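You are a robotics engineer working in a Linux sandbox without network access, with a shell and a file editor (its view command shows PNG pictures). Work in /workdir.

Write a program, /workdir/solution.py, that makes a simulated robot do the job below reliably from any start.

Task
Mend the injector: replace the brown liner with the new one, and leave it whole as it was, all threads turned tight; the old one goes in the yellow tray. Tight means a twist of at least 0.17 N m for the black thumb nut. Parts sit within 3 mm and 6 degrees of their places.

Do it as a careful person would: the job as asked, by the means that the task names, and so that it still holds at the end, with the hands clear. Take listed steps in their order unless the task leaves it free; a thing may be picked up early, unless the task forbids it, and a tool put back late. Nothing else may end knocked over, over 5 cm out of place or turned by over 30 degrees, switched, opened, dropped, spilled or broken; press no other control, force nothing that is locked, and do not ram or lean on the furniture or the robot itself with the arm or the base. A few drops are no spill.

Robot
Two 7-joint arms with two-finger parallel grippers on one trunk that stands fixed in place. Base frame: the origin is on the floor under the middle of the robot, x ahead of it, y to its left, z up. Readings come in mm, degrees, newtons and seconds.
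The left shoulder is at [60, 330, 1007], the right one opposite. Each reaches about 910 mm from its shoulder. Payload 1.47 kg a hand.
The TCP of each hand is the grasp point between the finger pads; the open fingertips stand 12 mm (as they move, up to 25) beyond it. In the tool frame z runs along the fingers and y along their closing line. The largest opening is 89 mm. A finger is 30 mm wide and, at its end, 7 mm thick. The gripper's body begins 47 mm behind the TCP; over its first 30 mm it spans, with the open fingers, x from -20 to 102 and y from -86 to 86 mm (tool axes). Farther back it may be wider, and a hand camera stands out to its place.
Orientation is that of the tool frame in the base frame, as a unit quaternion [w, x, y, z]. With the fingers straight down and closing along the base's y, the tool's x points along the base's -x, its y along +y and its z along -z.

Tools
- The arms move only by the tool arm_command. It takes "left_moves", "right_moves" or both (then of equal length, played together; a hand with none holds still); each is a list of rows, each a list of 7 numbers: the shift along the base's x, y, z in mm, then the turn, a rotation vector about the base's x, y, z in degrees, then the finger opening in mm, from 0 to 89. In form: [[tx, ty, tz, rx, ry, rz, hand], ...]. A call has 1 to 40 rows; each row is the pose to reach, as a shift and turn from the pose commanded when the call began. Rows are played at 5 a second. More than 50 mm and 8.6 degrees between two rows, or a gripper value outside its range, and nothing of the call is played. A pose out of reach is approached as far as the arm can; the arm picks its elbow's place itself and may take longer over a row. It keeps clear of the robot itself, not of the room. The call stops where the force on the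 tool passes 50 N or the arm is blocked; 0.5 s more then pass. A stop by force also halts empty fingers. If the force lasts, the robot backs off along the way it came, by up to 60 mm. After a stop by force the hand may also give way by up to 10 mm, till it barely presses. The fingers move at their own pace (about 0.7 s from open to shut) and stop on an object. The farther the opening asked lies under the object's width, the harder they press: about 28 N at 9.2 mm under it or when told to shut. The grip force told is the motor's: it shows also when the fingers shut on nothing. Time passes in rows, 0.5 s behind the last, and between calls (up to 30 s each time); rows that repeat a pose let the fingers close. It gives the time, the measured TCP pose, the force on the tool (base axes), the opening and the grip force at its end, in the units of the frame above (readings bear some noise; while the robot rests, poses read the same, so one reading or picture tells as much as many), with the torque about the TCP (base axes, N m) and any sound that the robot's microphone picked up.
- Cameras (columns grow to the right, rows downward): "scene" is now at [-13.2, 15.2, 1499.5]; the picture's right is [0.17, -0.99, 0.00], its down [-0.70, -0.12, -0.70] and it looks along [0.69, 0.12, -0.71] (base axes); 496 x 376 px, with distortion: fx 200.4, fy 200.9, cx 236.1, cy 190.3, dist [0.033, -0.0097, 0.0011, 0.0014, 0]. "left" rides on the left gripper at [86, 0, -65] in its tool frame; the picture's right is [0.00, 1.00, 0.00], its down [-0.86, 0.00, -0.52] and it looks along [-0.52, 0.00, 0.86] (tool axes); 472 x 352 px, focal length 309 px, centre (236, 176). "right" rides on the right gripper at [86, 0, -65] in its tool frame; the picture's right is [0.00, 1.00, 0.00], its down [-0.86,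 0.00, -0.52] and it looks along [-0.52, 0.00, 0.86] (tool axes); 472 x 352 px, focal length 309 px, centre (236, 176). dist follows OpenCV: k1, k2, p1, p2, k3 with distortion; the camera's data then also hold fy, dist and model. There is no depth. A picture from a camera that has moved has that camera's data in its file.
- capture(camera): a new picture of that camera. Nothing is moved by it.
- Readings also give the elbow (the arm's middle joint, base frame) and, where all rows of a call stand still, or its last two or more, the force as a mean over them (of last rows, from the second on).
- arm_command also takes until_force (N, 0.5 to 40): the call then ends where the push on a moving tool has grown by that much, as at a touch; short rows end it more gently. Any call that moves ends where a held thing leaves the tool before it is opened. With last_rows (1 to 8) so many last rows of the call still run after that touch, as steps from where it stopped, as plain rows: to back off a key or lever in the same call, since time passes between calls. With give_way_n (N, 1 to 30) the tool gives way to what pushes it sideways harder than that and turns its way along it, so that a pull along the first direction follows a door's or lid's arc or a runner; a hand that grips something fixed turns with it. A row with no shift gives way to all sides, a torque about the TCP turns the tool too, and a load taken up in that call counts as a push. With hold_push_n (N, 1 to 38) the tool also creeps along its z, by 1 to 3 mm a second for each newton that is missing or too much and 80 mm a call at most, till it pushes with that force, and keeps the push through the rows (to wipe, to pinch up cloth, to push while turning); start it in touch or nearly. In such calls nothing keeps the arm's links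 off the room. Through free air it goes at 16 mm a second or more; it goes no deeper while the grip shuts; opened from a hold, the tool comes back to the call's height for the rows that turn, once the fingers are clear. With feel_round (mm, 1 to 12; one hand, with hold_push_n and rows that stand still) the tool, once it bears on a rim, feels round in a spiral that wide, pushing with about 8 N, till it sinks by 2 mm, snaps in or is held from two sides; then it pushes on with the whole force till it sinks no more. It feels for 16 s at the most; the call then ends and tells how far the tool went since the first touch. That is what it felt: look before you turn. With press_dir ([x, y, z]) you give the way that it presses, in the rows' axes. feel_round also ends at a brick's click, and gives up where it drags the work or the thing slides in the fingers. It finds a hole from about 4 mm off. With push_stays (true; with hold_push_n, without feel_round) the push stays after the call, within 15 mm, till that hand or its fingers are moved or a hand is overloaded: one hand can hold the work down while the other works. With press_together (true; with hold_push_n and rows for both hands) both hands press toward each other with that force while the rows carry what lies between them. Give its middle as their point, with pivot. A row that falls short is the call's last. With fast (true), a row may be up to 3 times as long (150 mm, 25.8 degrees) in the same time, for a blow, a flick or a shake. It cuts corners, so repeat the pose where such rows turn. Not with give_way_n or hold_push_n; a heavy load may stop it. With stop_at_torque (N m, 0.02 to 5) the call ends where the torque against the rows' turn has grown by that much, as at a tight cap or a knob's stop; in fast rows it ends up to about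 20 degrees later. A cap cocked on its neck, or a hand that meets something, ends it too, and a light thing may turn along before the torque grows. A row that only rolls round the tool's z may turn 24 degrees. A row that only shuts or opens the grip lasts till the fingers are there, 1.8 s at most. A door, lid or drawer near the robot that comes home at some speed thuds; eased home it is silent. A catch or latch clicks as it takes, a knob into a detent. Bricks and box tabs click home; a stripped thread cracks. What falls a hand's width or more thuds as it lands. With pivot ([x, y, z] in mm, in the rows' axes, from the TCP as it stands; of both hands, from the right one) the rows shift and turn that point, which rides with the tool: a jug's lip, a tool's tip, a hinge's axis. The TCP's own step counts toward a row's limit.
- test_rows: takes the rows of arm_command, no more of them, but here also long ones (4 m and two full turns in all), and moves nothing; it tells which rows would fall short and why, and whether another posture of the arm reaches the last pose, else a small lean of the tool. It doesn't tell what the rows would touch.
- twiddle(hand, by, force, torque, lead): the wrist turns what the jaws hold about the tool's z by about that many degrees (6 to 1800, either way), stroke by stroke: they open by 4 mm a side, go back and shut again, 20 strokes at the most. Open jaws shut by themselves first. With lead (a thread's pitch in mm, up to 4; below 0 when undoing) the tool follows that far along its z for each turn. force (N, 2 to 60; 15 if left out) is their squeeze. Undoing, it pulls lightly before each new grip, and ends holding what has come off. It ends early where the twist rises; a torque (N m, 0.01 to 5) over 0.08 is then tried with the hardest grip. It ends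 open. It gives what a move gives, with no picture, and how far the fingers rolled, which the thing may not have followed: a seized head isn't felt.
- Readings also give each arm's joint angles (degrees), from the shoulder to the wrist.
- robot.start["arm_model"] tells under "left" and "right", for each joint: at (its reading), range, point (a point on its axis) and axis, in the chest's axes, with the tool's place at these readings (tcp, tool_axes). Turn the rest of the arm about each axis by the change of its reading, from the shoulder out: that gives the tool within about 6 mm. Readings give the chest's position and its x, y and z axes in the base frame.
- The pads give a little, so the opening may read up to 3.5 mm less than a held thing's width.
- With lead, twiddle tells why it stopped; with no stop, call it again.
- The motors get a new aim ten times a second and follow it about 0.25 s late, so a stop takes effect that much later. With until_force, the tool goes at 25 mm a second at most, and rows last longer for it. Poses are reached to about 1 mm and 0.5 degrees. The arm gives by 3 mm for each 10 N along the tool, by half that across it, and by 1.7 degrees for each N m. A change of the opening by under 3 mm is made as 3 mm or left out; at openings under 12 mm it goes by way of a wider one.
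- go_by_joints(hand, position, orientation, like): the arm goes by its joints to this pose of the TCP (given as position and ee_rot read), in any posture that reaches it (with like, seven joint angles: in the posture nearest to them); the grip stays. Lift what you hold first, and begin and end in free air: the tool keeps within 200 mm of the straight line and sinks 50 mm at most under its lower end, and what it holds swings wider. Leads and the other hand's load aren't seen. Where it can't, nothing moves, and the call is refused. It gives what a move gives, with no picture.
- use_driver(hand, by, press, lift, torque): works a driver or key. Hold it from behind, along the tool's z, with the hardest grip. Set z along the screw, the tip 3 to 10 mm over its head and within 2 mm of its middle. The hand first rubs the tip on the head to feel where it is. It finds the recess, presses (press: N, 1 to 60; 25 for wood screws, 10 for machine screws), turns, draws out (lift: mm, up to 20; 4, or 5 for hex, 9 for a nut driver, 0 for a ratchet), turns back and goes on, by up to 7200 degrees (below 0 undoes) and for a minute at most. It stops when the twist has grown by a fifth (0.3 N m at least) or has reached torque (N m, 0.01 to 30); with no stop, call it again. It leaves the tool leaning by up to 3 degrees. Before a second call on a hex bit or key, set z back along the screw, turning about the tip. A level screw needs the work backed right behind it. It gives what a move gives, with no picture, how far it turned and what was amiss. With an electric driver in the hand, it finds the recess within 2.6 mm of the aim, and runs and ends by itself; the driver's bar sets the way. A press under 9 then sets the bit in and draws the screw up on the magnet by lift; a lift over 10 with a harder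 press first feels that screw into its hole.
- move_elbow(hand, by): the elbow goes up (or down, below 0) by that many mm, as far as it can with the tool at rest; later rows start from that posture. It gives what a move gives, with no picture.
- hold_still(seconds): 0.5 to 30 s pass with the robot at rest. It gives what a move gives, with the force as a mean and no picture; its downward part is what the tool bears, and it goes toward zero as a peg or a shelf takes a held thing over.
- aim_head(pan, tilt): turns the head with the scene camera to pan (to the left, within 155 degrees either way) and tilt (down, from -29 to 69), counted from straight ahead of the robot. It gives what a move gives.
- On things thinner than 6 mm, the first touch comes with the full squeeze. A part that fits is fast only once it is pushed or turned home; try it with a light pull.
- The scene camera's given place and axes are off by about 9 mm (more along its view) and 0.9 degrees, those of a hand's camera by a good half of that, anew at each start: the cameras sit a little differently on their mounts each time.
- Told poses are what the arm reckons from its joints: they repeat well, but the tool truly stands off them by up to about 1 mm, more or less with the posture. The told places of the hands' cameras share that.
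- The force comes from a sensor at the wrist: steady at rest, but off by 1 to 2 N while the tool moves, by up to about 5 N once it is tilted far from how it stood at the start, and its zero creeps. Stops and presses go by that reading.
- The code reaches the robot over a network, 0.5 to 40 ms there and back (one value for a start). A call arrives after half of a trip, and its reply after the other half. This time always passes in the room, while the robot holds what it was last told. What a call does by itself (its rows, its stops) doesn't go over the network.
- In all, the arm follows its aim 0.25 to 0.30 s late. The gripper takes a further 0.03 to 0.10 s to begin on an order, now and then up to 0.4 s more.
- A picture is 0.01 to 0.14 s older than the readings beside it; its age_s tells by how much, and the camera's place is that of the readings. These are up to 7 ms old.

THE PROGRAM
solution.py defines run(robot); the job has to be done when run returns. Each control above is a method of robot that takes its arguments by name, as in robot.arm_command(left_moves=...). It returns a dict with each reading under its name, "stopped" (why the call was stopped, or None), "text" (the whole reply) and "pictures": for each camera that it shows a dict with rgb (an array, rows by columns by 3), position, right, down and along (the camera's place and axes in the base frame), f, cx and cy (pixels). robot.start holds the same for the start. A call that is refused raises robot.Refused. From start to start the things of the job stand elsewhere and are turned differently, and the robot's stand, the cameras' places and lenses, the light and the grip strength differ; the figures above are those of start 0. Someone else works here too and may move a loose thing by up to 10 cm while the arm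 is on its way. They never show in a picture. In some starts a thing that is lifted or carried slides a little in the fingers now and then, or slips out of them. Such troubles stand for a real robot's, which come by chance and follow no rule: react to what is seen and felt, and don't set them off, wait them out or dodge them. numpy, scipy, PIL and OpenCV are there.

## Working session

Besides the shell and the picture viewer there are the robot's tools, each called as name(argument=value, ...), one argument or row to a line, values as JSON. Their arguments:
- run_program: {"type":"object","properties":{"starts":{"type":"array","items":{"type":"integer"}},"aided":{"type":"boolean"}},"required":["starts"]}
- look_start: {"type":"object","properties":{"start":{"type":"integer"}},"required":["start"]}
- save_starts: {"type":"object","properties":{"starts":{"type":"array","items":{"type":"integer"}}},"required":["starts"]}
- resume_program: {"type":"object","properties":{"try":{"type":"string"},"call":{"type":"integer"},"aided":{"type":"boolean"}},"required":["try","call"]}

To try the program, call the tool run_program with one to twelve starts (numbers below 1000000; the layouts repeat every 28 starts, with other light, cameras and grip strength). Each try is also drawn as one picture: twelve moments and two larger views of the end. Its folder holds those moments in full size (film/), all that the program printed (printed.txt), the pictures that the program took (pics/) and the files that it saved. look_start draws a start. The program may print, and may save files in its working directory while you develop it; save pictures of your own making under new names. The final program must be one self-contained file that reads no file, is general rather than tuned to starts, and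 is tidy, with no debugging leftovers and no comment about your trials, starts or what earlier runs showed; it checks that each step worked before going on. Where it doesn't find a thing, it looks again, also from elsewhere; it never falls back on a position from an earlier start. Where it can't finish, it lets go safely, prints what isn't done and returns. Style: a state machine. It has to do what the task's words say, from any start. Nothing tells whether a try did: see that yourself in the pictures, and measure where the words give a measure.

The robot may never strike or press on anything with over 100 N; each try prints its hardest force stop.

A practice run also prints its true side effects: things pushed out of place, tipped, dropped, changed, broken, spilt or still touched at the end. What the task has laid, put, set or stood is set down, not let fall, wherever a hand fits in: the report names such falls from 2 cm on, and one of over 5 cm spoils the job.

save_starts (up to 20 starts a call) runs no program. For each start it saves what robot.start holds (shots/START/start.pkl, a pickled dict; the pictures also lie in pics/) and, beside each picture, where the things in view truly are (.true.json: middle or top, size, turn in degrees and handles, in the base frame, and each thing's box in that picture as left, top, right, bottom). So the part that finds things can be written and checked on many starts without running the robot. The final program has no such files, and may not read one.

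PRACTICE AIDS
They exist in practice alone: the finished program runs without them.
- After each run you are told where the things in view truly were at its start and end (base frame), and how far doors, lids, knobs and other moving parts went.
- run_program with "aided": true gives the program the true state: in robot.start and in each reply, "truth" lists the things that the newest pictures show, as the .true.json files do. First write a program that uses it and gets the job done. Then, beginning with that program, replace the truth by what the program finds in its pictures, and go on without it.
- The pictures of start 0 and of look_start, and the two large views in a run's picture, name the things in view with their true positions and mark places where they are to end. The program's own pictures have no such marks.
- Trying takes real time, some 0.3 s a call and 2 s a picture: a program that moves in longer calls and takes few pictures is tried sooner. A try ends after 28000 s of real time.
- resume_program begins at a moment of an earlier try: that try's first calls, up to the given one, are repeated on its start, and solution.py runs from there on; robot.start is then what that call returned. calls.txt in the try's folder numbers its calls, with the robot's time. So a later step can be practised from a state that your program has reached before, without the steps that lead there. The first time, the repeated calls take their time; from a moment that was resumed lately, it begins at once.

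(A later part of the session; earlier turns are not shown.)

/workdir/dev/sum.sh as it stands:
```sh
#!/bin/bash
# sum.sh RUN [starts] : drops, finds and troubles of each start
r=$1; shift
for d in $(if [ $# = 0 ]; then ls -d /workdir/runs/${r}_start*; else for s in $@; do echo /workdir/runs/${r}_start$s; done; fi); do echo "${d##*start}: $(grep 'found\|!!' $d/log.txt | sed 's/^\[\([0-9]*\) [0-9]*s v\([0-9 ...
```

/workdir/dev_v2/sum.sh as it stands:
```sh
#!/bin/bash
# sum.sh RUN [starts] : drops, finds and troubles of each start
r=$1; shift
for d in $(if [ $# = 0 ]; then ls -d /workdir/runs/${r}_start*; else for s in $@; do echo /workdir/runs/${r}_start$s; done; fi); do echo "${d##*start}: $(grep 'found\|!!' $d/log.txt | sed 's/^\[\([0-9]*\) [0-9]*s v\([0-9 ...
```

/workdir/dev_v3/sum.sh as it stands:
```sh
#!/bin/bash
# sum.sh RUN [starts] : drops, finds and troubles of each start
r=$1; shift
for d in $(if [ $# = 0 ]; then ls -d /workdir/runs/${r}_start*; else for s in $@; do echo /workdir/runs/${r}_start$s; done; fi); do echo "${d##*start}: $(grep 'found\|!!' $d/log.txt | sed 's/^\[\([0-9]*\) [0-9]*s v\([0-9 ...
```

```bash
cd /workdir; ls; cd dev; ls; wc -l p*.py
```

```text
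__pycache__
dev
dev_v1
dev_v2
dev_v3
dev_v3f
final_v1.py
final_v2.py
final_v3.py
pics
runs
shots
solution.py
start0
tmp
all.py
base.py
build.sh
debug.py
mont.py
off.py
ortho.py
p1_geom.py
p2_model.py
p3_fit.py
p4_find.py
p5_hand.py
p6_world.py
p7_plan.py
p8_job.py
sum.sh
t_again.py
t_again2.py
t_all.py
t_all.sh
t_back.py
t_cal.py
t_case.py
t_dims.py
t_drop.py
t_ends.py
t_ep.py
t_false.py
t_head.py
t_hold.py
t_ident.py
t_lean.py
t_lean2.py
t_lost.py
t_model.py
t_park.py
t_plan.py
t_roll.py
t_room.py
t_see.py
t_shape.py
t_shape2.py
t_specks.py
t_tray.py
t_tray2.py
t_why.py
t_x.py
x_bar.py
x_bar2.py
x_calib.py
x_drop.py
x_loose.py
x_move.py
x_res.py
x_shape.py
  159 p1_geom.py
   92 p2_model.py
  154 p3_fit.py
  197 p4_find.py
  213 p5_hand.py
  229 p6_world.py
  228 p7_plan.py
  581 p8_job.py
 1853 total
```

```bash
cd /workdir; cd dev; ./sum.sh 036 6 18 22 0 | cut -c1-220 | head -120
```

```text
6: 143v15 discard: slip|161v23 brown liner astray [485 38 753] 90 104|250v37 fit: slip|331v53 fit: slip|349v61 second thumb nut astray [780 -47 762] 89 -152|409v89 second thumb nut astray [780 -47 762] 90 -152|557v157 se
18: 98v12 park: slip|116v20 second thumb nut astray [864 187 762] 90 7|152v28 second thumb nut astray [714 319 762 ] 90 -91|191v36 second thumb nut astray [649 314 761] 49 -22|228v44 second thumb nut bench [700 318 760 ]
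22: 56v11 park: slip|74v19 first thumb nut astray [694 170 759] 180 116|111v27 first thumb nut astray [546 -14 760] 180 -4|148v35 first thumb nut astray [551 192 762 ] 90 -151|164v35 park: slip|182v43 first thumb nut ast
0: 110v13 park: slip|130v21 head astray [580 293 763] 101 -10|164v29 head astray [650 446 763 ] 101 -56|200v37 head bench [631 445 768 ] 0 0|256v44 fit: slip|332v62 fit: slip|350v70 first thumb nut astray [660 182 771] 0
```

```bash
cd /workdir/dev; cat p8_job.py
```

```text
# ---------------------------------------------------------------- the job

STROKE, SNUG, TIGHT = 270.0, 0.12, 0.17
SURVEY = [((430, 330, 1080), 45), ((470, 160, 1080), 15), ((480, -30, 1080), -10)]
MOST_TROUBLES, MOST_STEPS = 16, 260


class Job:
    """The state machine. Each state is a method that returns the next one."""

    def __init__(self, robot):
        self.robot = robot
        self.hand = Hand(robot, 'left')
        self.world = World(self.hand)
        self.planner = Planner(self.hand, self.world)
        self.part = None            # the part that is being worked on
        self.focus = None           # where the hand was at the last trouble
        self.pulled = np.zeros(3)   # how far the robot has slid the injector
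        self.troubles = 0

    def run(self, state):
        """Goes from state to state. A trouble leads to `recover`; too many, or a hopeless one, to `give_up`."""
        steps = 0
        while state:
            dbg('==', state.__name__, self.part and self.part.name, self)
            steps += 1
            try:
                if steps > MOST_STEPS and state == self.decide:
                    raise Hopeless("the job doesn't get on")
                state = state()
            except (Trouble, self.robot.Refused) as trouble:
                print(f'{state.__name__}: {trouble}')
                self.troubles += 1
                self.focus = self.hand.position
                if state == self.give_up:
                    state = self.report
                elif self.troubles > MOST_TROUBLES or isinstance(trouble, Hopeless):
                    state = self.give_up
                else:
                    state = self.recover

    # ---- moves that several states share

    def rise(self, pitch=None):
        """Takes the hand up over everything."""
        hand = self.hand
        height = self.world.cruising_height(hand.pitch if pitch is None else pitch)
        if hand.position[2] < height - 2:
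            hand.go(hand.within_reach(at(hand.position, height), 3, hand.yaw, hand.pitch), pitch=hand.pitch)
        return height

    def travel(self, position, yaw, pitch=0.0):
        """Goes over everything to above a place, or as near to it as the arm reaches."""
        height = max(self.rise(pitch), position[2])
        self.hand.go(self.hand.within_reach(at(position, height), 3, yaw, pitch), yaw, pitch)

    def look_round(self, place, height, count=4):
        """Pictures from over a place, with the hand rolled on between them."""
        hand = self.hand
        spot = hand.within_reach([min(place[0], self.world.back + 0.5 * (height - BENCH) - 140), place[1], height])
        way = 1 if hand.yaw - hand.mid_yaw(hand.position) < 0 else -1
        self.travel(spot, hand.mid_yaw(spot) - way * (180 - 180 / count))
        pictures = [hand.look()]
        for _ in range(count - 1):
            hand.roll(way * 360 / count)
            pictures.append(hand.look())
        return pictures

    def sink(self, position, careful=14.0, within=0.6):
        """Goes down to a place, slowly at the last. Tells by how much it fell short."""
        hand = self.hand
        if hand.position[2] > position[2] + careful + 2:
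            if hand.move_to(position + careful * UP, 4.0, 5.0) > 2:
                return length(position - hand.position)
        hand.go(at(position, hand.position[2]), pitch=hand.pitch, within=within)
        return hand.move_to(position)

    def reach_down(self, position):
        short = self.sink(position)
        if short > 2:
            raise Trouble(f'the fingers met something {short:.0f} mm too early')

    def lift(self, height):
        if self.hand.move_to(self.hand.position + height * UP, 6.0, 2.5) > 2:
            raise Trouble(f"{self.part.name} doesn't come free")

    def let_go(self, part, place):
        part.pose, part.place = self.world.pose_of(part), place
        self.hand.open_to(part.opening_for(self.hand.width))

    def confirm(self, part):
        """Makes sure that a part sits in its place on the injector: by one picture or, in doubt, by four."""
        hand, world = self.hand, self.world
        self.rise()
        for doubt in (False, True):
            pictures = self.look_round(world.pose_of(part)[:3, 3], HOVER) if doubt else [hand.look()]
            world.sight_injector(*pictures)
            if world.is_seated(part, pictures):
                return
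        raise Trouble(f"{part.name} isn't seen in its place")

    # ---- finding the things

    def prepare(self):
        """Puts the right arm out of the way and brings the left one into a plain posture."""
        other = Hand(self.robot, 'right')
        other.unwind(np.array([330.0, -480.0, 1100.0]), -45)
        self.hand.unwind(np.array(SURVEY[0][0], float), SURVEY[0][1])
        return self.survey

    def survey(self):
        """Finds the things, and measures how the camera sits on the hand from views all round the injector."""
        hand, world = self.hand, self.world
        pictures = []
        for position, yaw in SURVEY:
            hand.go(np.add(position, [15 * (self.troubles % 3), 40 * (self.troubles % 4), 0]), yaw, -12)
            pictures.append(hand.look())
        score, start = Plan(pictures).find_slab('teal', 150, 120, PLATE_TOP)
        dbg('slab', score)
        if score < 0.5:
            raise Trouble("the injector isn't seen")
        world.injector = start
        for height in (LOOKOUT, HOVER + 3):
            position = hand.within_reach(at(start[:3, 3], height))
            hand.go(position, hand.mid_yaw(position) + np.sign(hand.yaw - hand.mid_yaw(position)) * 135)
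            pictures += self.look_round(position, height)
        start, mount = Plan(pictures[-8:-4]).find_slab('teal', 150, 120, PLATE_TOP)[1], hand.mount

        def locate(picture):
            return lambda n: (picture.tool @ mount @ nudge(n[:6]), start @ shift(*n[6:8]) @ turn(z=n[8]))

        numbers, marks = fit_edges([(picture, world.assembly(), [], locate(picture)) for picture in pictures],
                                   [10, 10, 10, 2, 2, 2, 8, 8, 5], [14, 10, 6, 4, 3, 2, 2])
        dbg('calibration', numbers, np.array([good / max(tried, 1) for good, tried in marks]) * 100)
        if any(good <= 0.55 * tried for good, tried in marks[-8:]):
            raise Trouble("the views of the injector don't agree")
        hand.mount, world.injector = mount @ nudge(numbers[:6]), locate(pictures[0])(numbers)[1]
        for picture in pictures:
            picture.pose = picture.tool @ hand.mount
        plan = Plan(pictures)
        (tray_score, tray), (rod_score, rod) = plan.find_slab('yellow', 130, 110, 18), plan.find_rod('blue', 40, 78)
        dbg('injector', world.injector[:3, 3], yaw_of(world.injector), 'tray', tray_score, tray[:3, 3], 'holder', rod_score, rod[:3, 3])
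        if tray_score < 0.5 or rod_score < 0.2:
            raise Trouble("the tray or the new liner isn't seen")
        world.tray = tray
        world.set_holder(plan, rod)
        world.set_bench(plan)
        return self.decide

    def recover(self):
        """After a trouble: lets go of what isn't held properly, and takes the hand up."""
        hand, world = self.hand, self.world
        if world.room is None:
            hand.go(at(hand.position, max(hand.position[2], LOOKOUT)), within=30)
            return self.prepare
        if not hand.holding and self.part:
            world.lose(self.part)
            hand.open_to(max(self.part.opening, hand.width + 4))
        if hand.contorted:
            self.straighten()
        self.rise()
        return self.search

    def straighten(self):
        """Draws the hand up and back, and brings the arm by its joints into the plain posture."""
        hand, home = self.hand, np.array(SURVEY[1][0], float)
        for _ in range(2):
            hand.slide(max(self.world.cruising_height(hand.pitch) - hand.position[2], 0.0) * UP)
            hand.free_wrist()
        hand.slide(home - hand.position, 30.0)
        hand.unwind(home, hand.mid_yaw(home))
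        return self.decide

    def search(self):
        """Looks the bench over for things that have been moved and for a lost part, from one place after another."""
        hand, world = self.hand, self.world
        self.part = part = world.first('hand') or world.first('lost')
        middle = world.injector[:3, 3]
        places = [self.focus, middle, *(middle + [x, y, 0] for x in (-60, 90) for y in (-220, 220, 420))]
        tried = []
        for place in places:
            if not hand.holding:
                hand.open_to(80)
                if hand.contorted:
                    self.straighten()
            pictures = self.look_round(place, HOVER if hand.holding else LOOKOUT)
            world.find_again(pictures)
            if not part or part.place != 'lost':
                return self.decide
            liking = -np.linalg.norm(Plan.GRID - at(self.focus, 0), axis=2) / 1000
            liking[(world.margin < 2) | (Plan.GRID[..., 0] > world.back + 10)] = -np.inf
            specks = Plan(pictures, world.scene(part)).find_specks(part.colour, part.width, liking)
            for spot, _ in zip(specks, range(3)):
                if all(apart(spot, other) > 15 for other in tried):
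                    tried.append(spot)
                    if self.inspect(part, spot):
                        return self.decide
        raise Hopeless(f"{part.name} isn't found where the hand can get at it")

    def inspect(self, part, spot):
        """Looks closely at a spot where a lost part may be. Tells whether it is there."""
        world = self.world
        pictures = self.look_round(spot, max(HOVER, spot[2] + 70))
        if apart(spot, world.injector[:3, 3]) < 90:
            world.sight_injector(*pictures)
            if world.is_seated(part, pictures):
                part.place = 'injector'
                return True
        over_tray = distance_to(placed(TRAY, world.tray), at(spot, BENCH + 2)) < 0
        if part is world.old and over_tray and world.lies_in_tray(part, pictures):
            fell = part.pose[2, 3] > BENCH + 50
            if not (fell and world.identify(part, pictures, spot) and self.planner.can_grip(part)):
                part.place = 'tray'
            return True
        for other in world.parts:
            near = other.place == 'bench' and apart(other.pose[:3, 3], spot) < 90
            if near and not world.stands_there(other, pictures):
                world.lose(other)
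        if not world.identify(part, pictures, spot):
            return False
        if part is not world.old and tilt_of(part.pose) < 6 and abs(part.pose[2, 3] - BENCH) < 2.5:
            part.pose, part.place = upright(part.pose), 'bench'
        dbg('found', part.name, part.place, apply(part.pose, part.middle), tilt_of(part.pose), bearing(part.pose[:3, 2]))
        if world.first('lost', 'astray', but=part) or self.planner.can_grip(part):
            return True
        world.lose(part)
        return False

    # ---- choosing the next step

    def decide(self):
        """Picks the next step from where the parts are."""
        world = self.world
        self.part = world.first('hand') or world.first('lost') or self.next_astray() or self.next_part()
        part = self.part
        if not part:
            return self.finish
        if part.place == 'hand':
            if part is world.old and part.square:
                return self.discard
            return self.fit if part.square and part is self.next_part() else self.park
        if self.hand.contorted:
            return self.straighten
        if part.place == 'lost':
            self.focus = part.pose[:3, 3]
            return self.search
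        if part.place != 'astray' and self.shortfall() > 0:
            self.part = None
            return self.pull_nearer
        if part.place == 'injector' and part.thread:
            if world.old.place == 'injector':
                return self.unscrew
            return self.tighten if part.thread == 'snug' else self.screw
        return self.take

    def next_astray(self):
        """A part that has fallen; of several, one that the others leave room to grip."""
        astray = [part for part in self.world.parts if part.place == 'astray']
        return next((part for part in astray if part is astray[-1] or self.planner.can_grip(part)), None)

    def next_part(self):
        """The part whose turn it is: outermost first till the old liner is out, then innermost first."""
        world = self.world
        if world.old.place == 'injector':
            return world.first('injector')
        waiting = [part for part in (world.new, world.ring, world.head, *world.nuts)
                   if part.place != 'injector' or part.thread in ('on', 'off')]
        return next(iter(waiting + [nut for nut in world.nuts if nut.thread != 'tight']), None)

    # ---- sliding the injector

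    def shortfall(self):
        """By how much the injector stands too far off for the upright hand."""
        spots = [at(apply(self.world.injector, [x, 0, 0]), z)
                 for x, z in ((STUD_X, HOVER), (-STUD_X, HOVER), (0, HOVER + 25))]
        return 6.0 - min(self.hand.slack(stance(spot, 0)) for spot in spots)

    def pull_nearer(self):
        """Slides the injector toward the shoulder, just far enough."""
        outward = heading(bearing(self.world.injector[:3, 3] - self.hand.shoulder))
        self.slide_injector(-(self.shortfall() + 10) * outward)
        return self.decide

    def slide_injector(self, way):
        """Takes the injector by its column, with the hand leaning for reach, and slides it over the bench."""
        hand, world = self.hand, self.world
        hand.open_to(62)
        for _ in range(2):
            middle = world.injector[:3, 3]
            yaw = hand.mid_yaw(middle) + wrap(yaw_of(world.injector) - hand.mid_yaw(middle), 180)
            self.travel(middle, yaw, -25)
            world.sight_injector(hand.look())
        self.reach_down(at(world.injector[:3, 3] + 10 * heading(yaw), BENCH + 83))
        hand.grip(44.5)
        before = hand.position
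        try:
            hand.slide(way, 4.0)
        finally:
            self.pulled += at(hand.position - before, 0)
            world.injector = shift(*at(hand.position - before, 0)) @ world.injector
            hand.open_to(62)
        self.rise()
        world.sight_injector(hand.look())

    # ---- the nuts

    def reach_nut(self, nut, way):
        """Brings the open fingers round a nut on its stud, with the wrist wound back for a stroke that way."""
        hand, world = self.hand, self.world
        hand.open_to(nut.opening)
        spot = world.pose_of(nut)[:3, 3]
        self.travel(spot, hand.mid_yaw(spot) - way * STROKE / 2)
        world.sight_injector(hand.look())
        height = BENCH + nut.seat[2, 3] + 8.5 + fingertip(nut.width)
        self.reach_down(at(world.pose_of(nut)[:3, 3], height))
        return height

    def stroke(self, nut, degrees, **options):
        """Grips a nut and turns it. Tells whether it turned all the way."""
        whole = self.hand.roll(degrees, opening=nut.width - 10, **options)
        self.hand.check_grip(nut.width)
        self.hand.holding = False
        return whole

    def wind_back(self, nut, way, height):
        """Opens the fingers round a nut, and turns the wrist back for another stroke that way."""
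        hand = self.hand
        degrees = hand.mid_yaw(hand.position) - way * STROKE / 2 - hand.yaw
        hand.roll(degrees, opening=nut.opening, rise=height - hand.position[2])

    def unscrew(self):
        """Turns a nut back, stroke by stroke, till a light pull lifts it."""
        hand, world, nut = self.hand, self.world, self.part
        height = self.reach_nut(nut, 1)
        for _ in range(14):
            self.stroke(nut, STROKE)
            if not hand.touch(4 * UP, 3.0, 1.0):
                dbg('off after', _ + 1)
                nut.thread = 'off'
                self.hold(nut, shift(z=4) @ world.pose_of(nut), 0.0, True)
                self.lift(14)
                return self.decide
            self.wind_back(nut, 1, height)
        raise Trouble(f"{nut.name} doesn't come off")

    def screw(self):
        """Runs a nut down till it is snug."""
        nut = self.part
        height = self.reach_nut(nut, -1)
        for _ in range(12):
            if not self.stroke(nut, -STROKE, rise=-0.8, stop_at_torque=SNUG):
                dbg('snug after', _ + 1)
                self.hand.open_to(nut.opening)
                nut.thread = 'snug'
                self.confirm(nut)
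                return self.decide
            self.wind_back(nut, -1, height)
        raise Trouble(f"{nut.name} doesn't run down")

    def tighten(self):
        """Turns a snug nut on in small steps till the twist at the resting wrist is well over what is asked."""
        hand, nut = self.hand, self.part
        self.reach_nut(nut, -1)
        nut.thread = 'on'
        hand.play([[0] * 6] * 3)
        zero = hand.twist
        self.stroke(nut, 0)
        for turned in np.arange(5, STROKE, 5):
            hand.roll(-5)
            dbg('twist', turned, hand.twist - zero)
            if hand.twist - zero > TIGHT + (0.1 if turned < 120 else 0.05):
                hand.open_to(nut.opening)
                nut.thread = 'tight'
                self.confirm(nut)
                return self.decide
        raise Trouble(f"{nut.name} doesn't get tight")

    # ---- carrying parts

    def hold(self, part, pose, lean, square):
        """Notes how a part sits in the shut fingers."""
        self.hand.check_grip(part.width)
        part.pose, part.place, part.lean, part.square = inverse(self.hand.pose) @ pose, 'hand', lean, square
        gripped = apply(part.pose, np.mean(part.span) * UP)
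        part.pose = shift(y=-gripped[1]) @ part.pose
        dbg('held', gripped, self.hand.width, lean, square)

    def sight_standing(self, part):
        """Looks at a standing part from two sides or, if that leaves a doubt, from four."""
        for count, doubt in ((2, 0.1), (4, 0.0)):
            if self.world.stands_there(part, self.look_round(part.pose[:3, 3], HOVER, count), doubt):
                return
        raise Trouble(f"{part.name} isn't where it was")

    def take(self):
        """Looks at a part, grips it and lifts it free."""
        hand, world, part = self.hand, self.world, self.part
        hand.open_to(part.opening)
        spot, plain = world.pose_of(part)[:3, 3], part.place != 'astray'
        if part.place == 'injector':
            self.travel(spot, hand.easy_yaw(spot, yaw_of(world.injector)))
            world.sight_injector(hand.look())
        elif plain:
            self.sight_standing(part)
        pose = world.pose_of(part)
        grasp = self.planner.grasp(part, pose, plain)
        if not grasp and part.place == 'astray':
            return self.take_along_axis
        if not grasp:
            raise Trouble(f'the hand has no way to grip {part.name}')
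        position, yaw, pitch, lean, stands = grasp
        part.misses += [(yaw, pitch)] * (not plain)
        self.travel(position, yaw, pitch)
        self.reach_down(position)
        hand.grip(part.width)
        if part.reversible and (stance(position, yaw, lean) @ inverse(stance(position, yaw, pitch)) @ pose)[2, 2] < 0:
            pose = part.turned_over(pose)
        top = HOLDER_TOP if part.place == 'holder' else part.rim if pose[2, 3] > BENCH + 14 else 0.0
        self.hold(part, pose, lean, part is world.old or stands and (part is world.new or plain and not pitch))
        self.lift(max(8.0, BENCH + top + 6 - pose[2, 3]))
        part.misses = []
        return self.decide

    def take_along_axis(self):
        """Takes a lying part by its bar or its ends, where the usual grip has no room, to lay it in a better place."""
        hand, part = self.hand, self.part
        grasp = self.planner.axial_grasp(part)
        if not grasp:
            raise Trouble(f'the hand has no way to grip {part.name}')
        hand.open_to(part.opening_for(part.thick))
        self.travel(*grasp)
        self.reach_down(grasp[0])
        hand.grip(part.thick)
        pose = part.on_edge()
        slant = np.degrees(np.arctan(pose[2, 2] / pose[2, 1]))
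        pose = pose @ shift(z=part.thick / 2) @ turn(x=slant) @ shift(z=-part.thick / 2)
        part.pose, part.place, part.lean, part.square = inverse(hand.pose) @ pose, 'hand', grasp[2], False
        self.lift(20)
        return self.decide

    def park(self):
        """Sets the held part down on the bench."""
        hand, world, part = self.hand, self.world, self.part
        position, yaw, pitch = self.planner.parking(part)
        self.travel(position, yaw, pitch)
        short = self.sink(position - 9 * UP, 24, 1.5)
        dbg('short', short)
        if not 0 < short < 22:
            world.room[np.linalg.norm(Plan.GRID - at(position, 0), axis=2) < 50] = 0
            raise Trouble(f"{part.name} didn't come to rest on the bench")
        if not part.square:
            hand.slide(UP)
        self.let_go(part, 'bench' if part.square and short < 12 else 'lost')
        part.pose = upright(part.pose)
        self.rise()
        return self.decide

    def discard(self):
        """Lays the old liner in the tray, and looks whether it lies there."""
        hand, world, part = self.hand, self.world, self.part
        for _ in range(2):
            choice = self.planner.discarding(part)
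            if not choice:
                raise Trouble('the hand has no way to the tray')
            self.travel(*choice)
            world.sight_tray(hand.look())
        short = self.sink(choice[0] - 8 * UP, 24, 1.5)
        dbg('short', short)
        if short > 20:
            raise Trouble(f'{part.name} met something over the tray')
        hand.slide(2.5 * UP)
        self.let_go(part, 'tray')
        hand.move_to(hand.position + 25 * UP, 4.0, 5.0)
        self.rise()
        hand.open_to(80)
        picture = hand.look()
        world.sight_tray(picture)
        if not world.lies_in_tray(part, [picture]):
            raise Trouble(f"{part.name} isn't seen in the tray")
        return self.decide

    def fit(self):
        """Puts the held part in its place on the injector."""
        hand, world, part = self.hand, self.world, self.part
        depth = part.rim - world.seat_of(part)[2, 3]
        for attempt in range(4):
            self.line_up(part, 12, attempt == 0)
            picture = hand.look()
            world.sight_injector(picture)
            self.sight_held(part, picture)
            self.line_up(part, 6)
            if not self.sink(hand.position - (world.gap_under(part) + 8) * UP, 44):
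                raise Trouble(f'{part.name} met nothing where its seat should be')
            dbg('gap', world.gap_under(part), hand.reading('ft_force'))
            if attempt and world.gap_under(part) > depth - 3:
                self.feel_in()
            if 2.5 < world.gap_under(part) < depth - 3:
                hand.move_to(hand.position - (world.gap_under(part) + 2) * UP, 7.0)
                dbg('pushed', world.gap_under(part), hand.reading('ft_force'))
            if world.gap_under(part) < min(depth / 2, DROP + 5):
                self.let_go(part, 'injector')
                hand.move_to(hand.position + 12 * UP, 4.0, 5.0)
                self.confirm(part)
                return self.decide
            self.lift(depth + 6 - world.gap_under(part))
        part.square = False
        raise Trouble(f"{part.name} doesn't go into its place")

    def sight_held(self, part, picture):
        """Corrects from a picture how a part sits in the fingers, where it may have slid."""
        hand, world = self.hand, self.world
        pose = world.pose_of(part)
        frame = shift(*apply(pose, np.mean(part.span) * UP)) @ turn(z=hand.yaw)
        sigmas = [0.7, 0.5, 3, 0, 0, 3 * (part is world.head)]
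        pose, share = world.sight_part(part, [picture], pose, sigmas, (8, 5, 3, 2), frame)
        if share > part.least_share + 0.1:
            part.pose = inverse(hand.pose) @ pose
        elif part is world.head:
            part.square = False
            raise Trouble(f'{part.name} sits askew in the fingers')

    def line_up(self, part, gap, from_afar=False):
        """Holds a part with this gap over its place on the injector."""
        hand, world = self.hand, self.world
        yaw = self.planner.fitting_yaw(part) if from_afar or not part.lean else hand.yaw
        foot = (stance([0, 0, 0], yaw, part.lean) @ part.pose)[:3, 3]
        position = apply(world.injector, at(part.seat[:3, 3], part.rim + gap)) - foot
        if from_afar:
            self.travel(position, yaw, part.lean)
        hand.go(position, yaw, part.lean, within=1.5 if gap > 6 else 0.4)

    def feel_in(self):
        """Feels round for the hole with the part resting on its rim."""
        self.hand.play([[0] * 6] * 5, hold_push_n=5.0, feel_round=4.0, press_dir=[0.0, 0.0, -1.0])
        dbg('felt', self.hand.reply['stopped'])

    # ---- ending

    def finish(self):
        """Slides the injector back if it was pulled nearer, looks it over once more and takes the hand away."""
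        world = self.world
        if length(self.pulled) > 15:
            self.slide_injector(-self.pulled)
        pictures = self.look_round(world.injector[:3, 3], HOVER, 2)
        world.sight_injector(*pictures)
        for self.part in (world.head, *world.nuts):
            if not world.is_seated(self.part, pictures):
                raise Trouble(f"{self.part.name} isn't seen in its place")
        self.part = None
        self.travel(np.array(SURVEY[0][0], float), 90)
        return self.report

    def give_up(self):
        """Sets down what the hand holds, on a free place or else right under it, and takes the hand away."""
        hand = self.hand
        self.part = self.world.first('hand')
        with suppress(Trouble, self.robot.Refused):
            if hand.holding and self.part:
                self.park()
        with suppress(Trouble):
            if hand.holding:
                hand.move_to(at(hand.position, BENCH), 3.0, 3.0)
        hand.open_to(max(hand.opening, hand.width + 10))
        if self.world.room is not None:
            self.travel(np.array(SURVEY[0][0], float), 90)
        return self.report

    def report(self):
        """Prints what isn't done."""
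        world = self.world
        undone = [f'{part.name} is not in its place' for part in world.parts
                  if part.place != ('tray' if part is world.old else 'injector')]
        undone += [f'{nut.name} has not been tightened' for nut in world.nuts if nut.thread != 'tight']
        print('Not done: ' + '; '.join(undone) + '.' if undone else 'The injector is mended.')


def run(robot):
    job = Job(robot)
    job.run(job.prepare)
```

```bash
cd /workdir/dev; ./sum.sh 036 6 18 22 0 | fold -w 220 | head -60; ls ../runs | grep ^036; cat sum.sh t_lost.py
```

```text
6: 143v15 discard: slip|161v23 brown liner astray [485 38 753] 90 104|250v37 fit: slip|331v53 fit: slip|349v61 second thumb nut astray [780 -47 762] 89 -152|409v89 second thumb nut astray [780 -47 762] 90 -152|557v157 se
arch: second thumb nut isn't where hand can get at it|560v157 Not done: second thumb nut is not in its place; first thumb nu|
18: 98v12 park: slip|116v20 second thumb nut astray [864 187 762] 90 7|152v28 second thumb nut astray [714 319 762 ] 90 -91|191v36 second thumb nut astray [649 314 761] 49 -22|228v44 second thumb nut bench [700 318 760 ]
 0 0|255v46 park: slip|274v54 seal ring bench [640 79 754] 0 0|287v55 discard: slip|305v63 brown liner astray [724 46 753] 90 160|313v67 brown liner astray [724 46 753] 90 -19|337v79 brown liner astray [724 46 752] 90 16
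0|345v83 brown liner astray [724 46 752] 90 -20|369v95 brown liner astray [724 46 753] 90 -19|425v123 search: brown liner isn't where hand can get at it|427v123 Not done: first thumb nut is not in its place; second thumb
 nu|
22: 56v11 park: slip|74v19 first thumb nut astray [694 170 759] 180 116|111v27 first thumb nut astray [546 -14 760] 180 -4|148v35 first thumb nut astray [551 192 762 ] 90 -151|164v35 park: slip|182v43 first thumb nut ast
ray [432 81 760] 180 -167|225v51 first thumb nut astray [523 -32 762] 90 29|264v59 first thumb nut astray [523 -33 761] 49 -59|300v67 first thumb nut bench [660 149 760 ] 0 0|360v70 park: slip|547v158 search: seal ring i
sn't where hand can get at it|550v158 Not done: first thumb nut is not in its place; second thumb nu|
0: 110v13 park: slip|130v21 head astray [580 293 763] 101 -10|164v29 head astray [650 446 763 ] 101 -56|200v37 head bench [631 445 768 ] 0 0|256v44 fit: slip|332v62 fit: slip|350v70 first thumb nut astray [660 182 771] 0
 -100|356v70 take: fingers met something 52 mm too early|375v78 first thumb nut astray [660 182 771] 0 -110|387v78 take: fingers met something 64 mm too early|406v86 first thumb nut astray [660 182 771] 0 -129|416v86 tak
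e: fingers met something 55 mm too early|435v94 first thumb nut astray [660 182 771] 0 -92|449v94 take: fingers met something 49 mm too early|468v102 first thumb nut astray [658 182 771] 0 -141|510v110 first thumb nut as
tray [649 130 761] 49 121|547v118 first thumb nut bench [651 129 760 ] 0 0|698v136 The injector is mended|
036_start0
036_start11
036_start13
036_start14
036_start16
036_start18
036_start2
036_start20
036_start22
036_start5
036_start6
036_start9
#!/bin/bash
# sum.sh RUN [starts] : drops, finds and troubles of each start
r=$1; shift
for d in $(if [ $# = 0 ]; then ls -d /workdir/runs/${r}_start*; else for s in $@; do echo /workdir/runs/${r}_start$s; done; fi); do echo "${d##*start}: $(grep 'found\|!!' $d/log.txt | sed 's/^\[\([0-9]*\) [0-9]*s v\([0-9]*\)\]/\1v\2/; s/the //g; s/it slipped out of fingers/slip/; s/!! //; s/found //; s/\.[0-9]*//g; s/  */ /g' | cut -c1-70 | tr '\n' '|')"; done
exec(open('/workdir/dev/off.py').read())
# t_lost.py run start name : where the truth saw a thing, from picture to picture
d=f'/workdir/runs/{sys.argv[1]}_start{sys.argv[2]}/'; last=None
for f in sorted(glob.glob(d+'v*.pkl')):
    p=load(f); now=sorted((tuple(np.round(np.array(t['centre'])/4).astype(int)*4),t['tilt']) for t in true(p,sys.argv[3]))
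    if now and now!=last: print(f[-7:-4],[(list(map(int,c)),t) for c,t in now]); last=now
```

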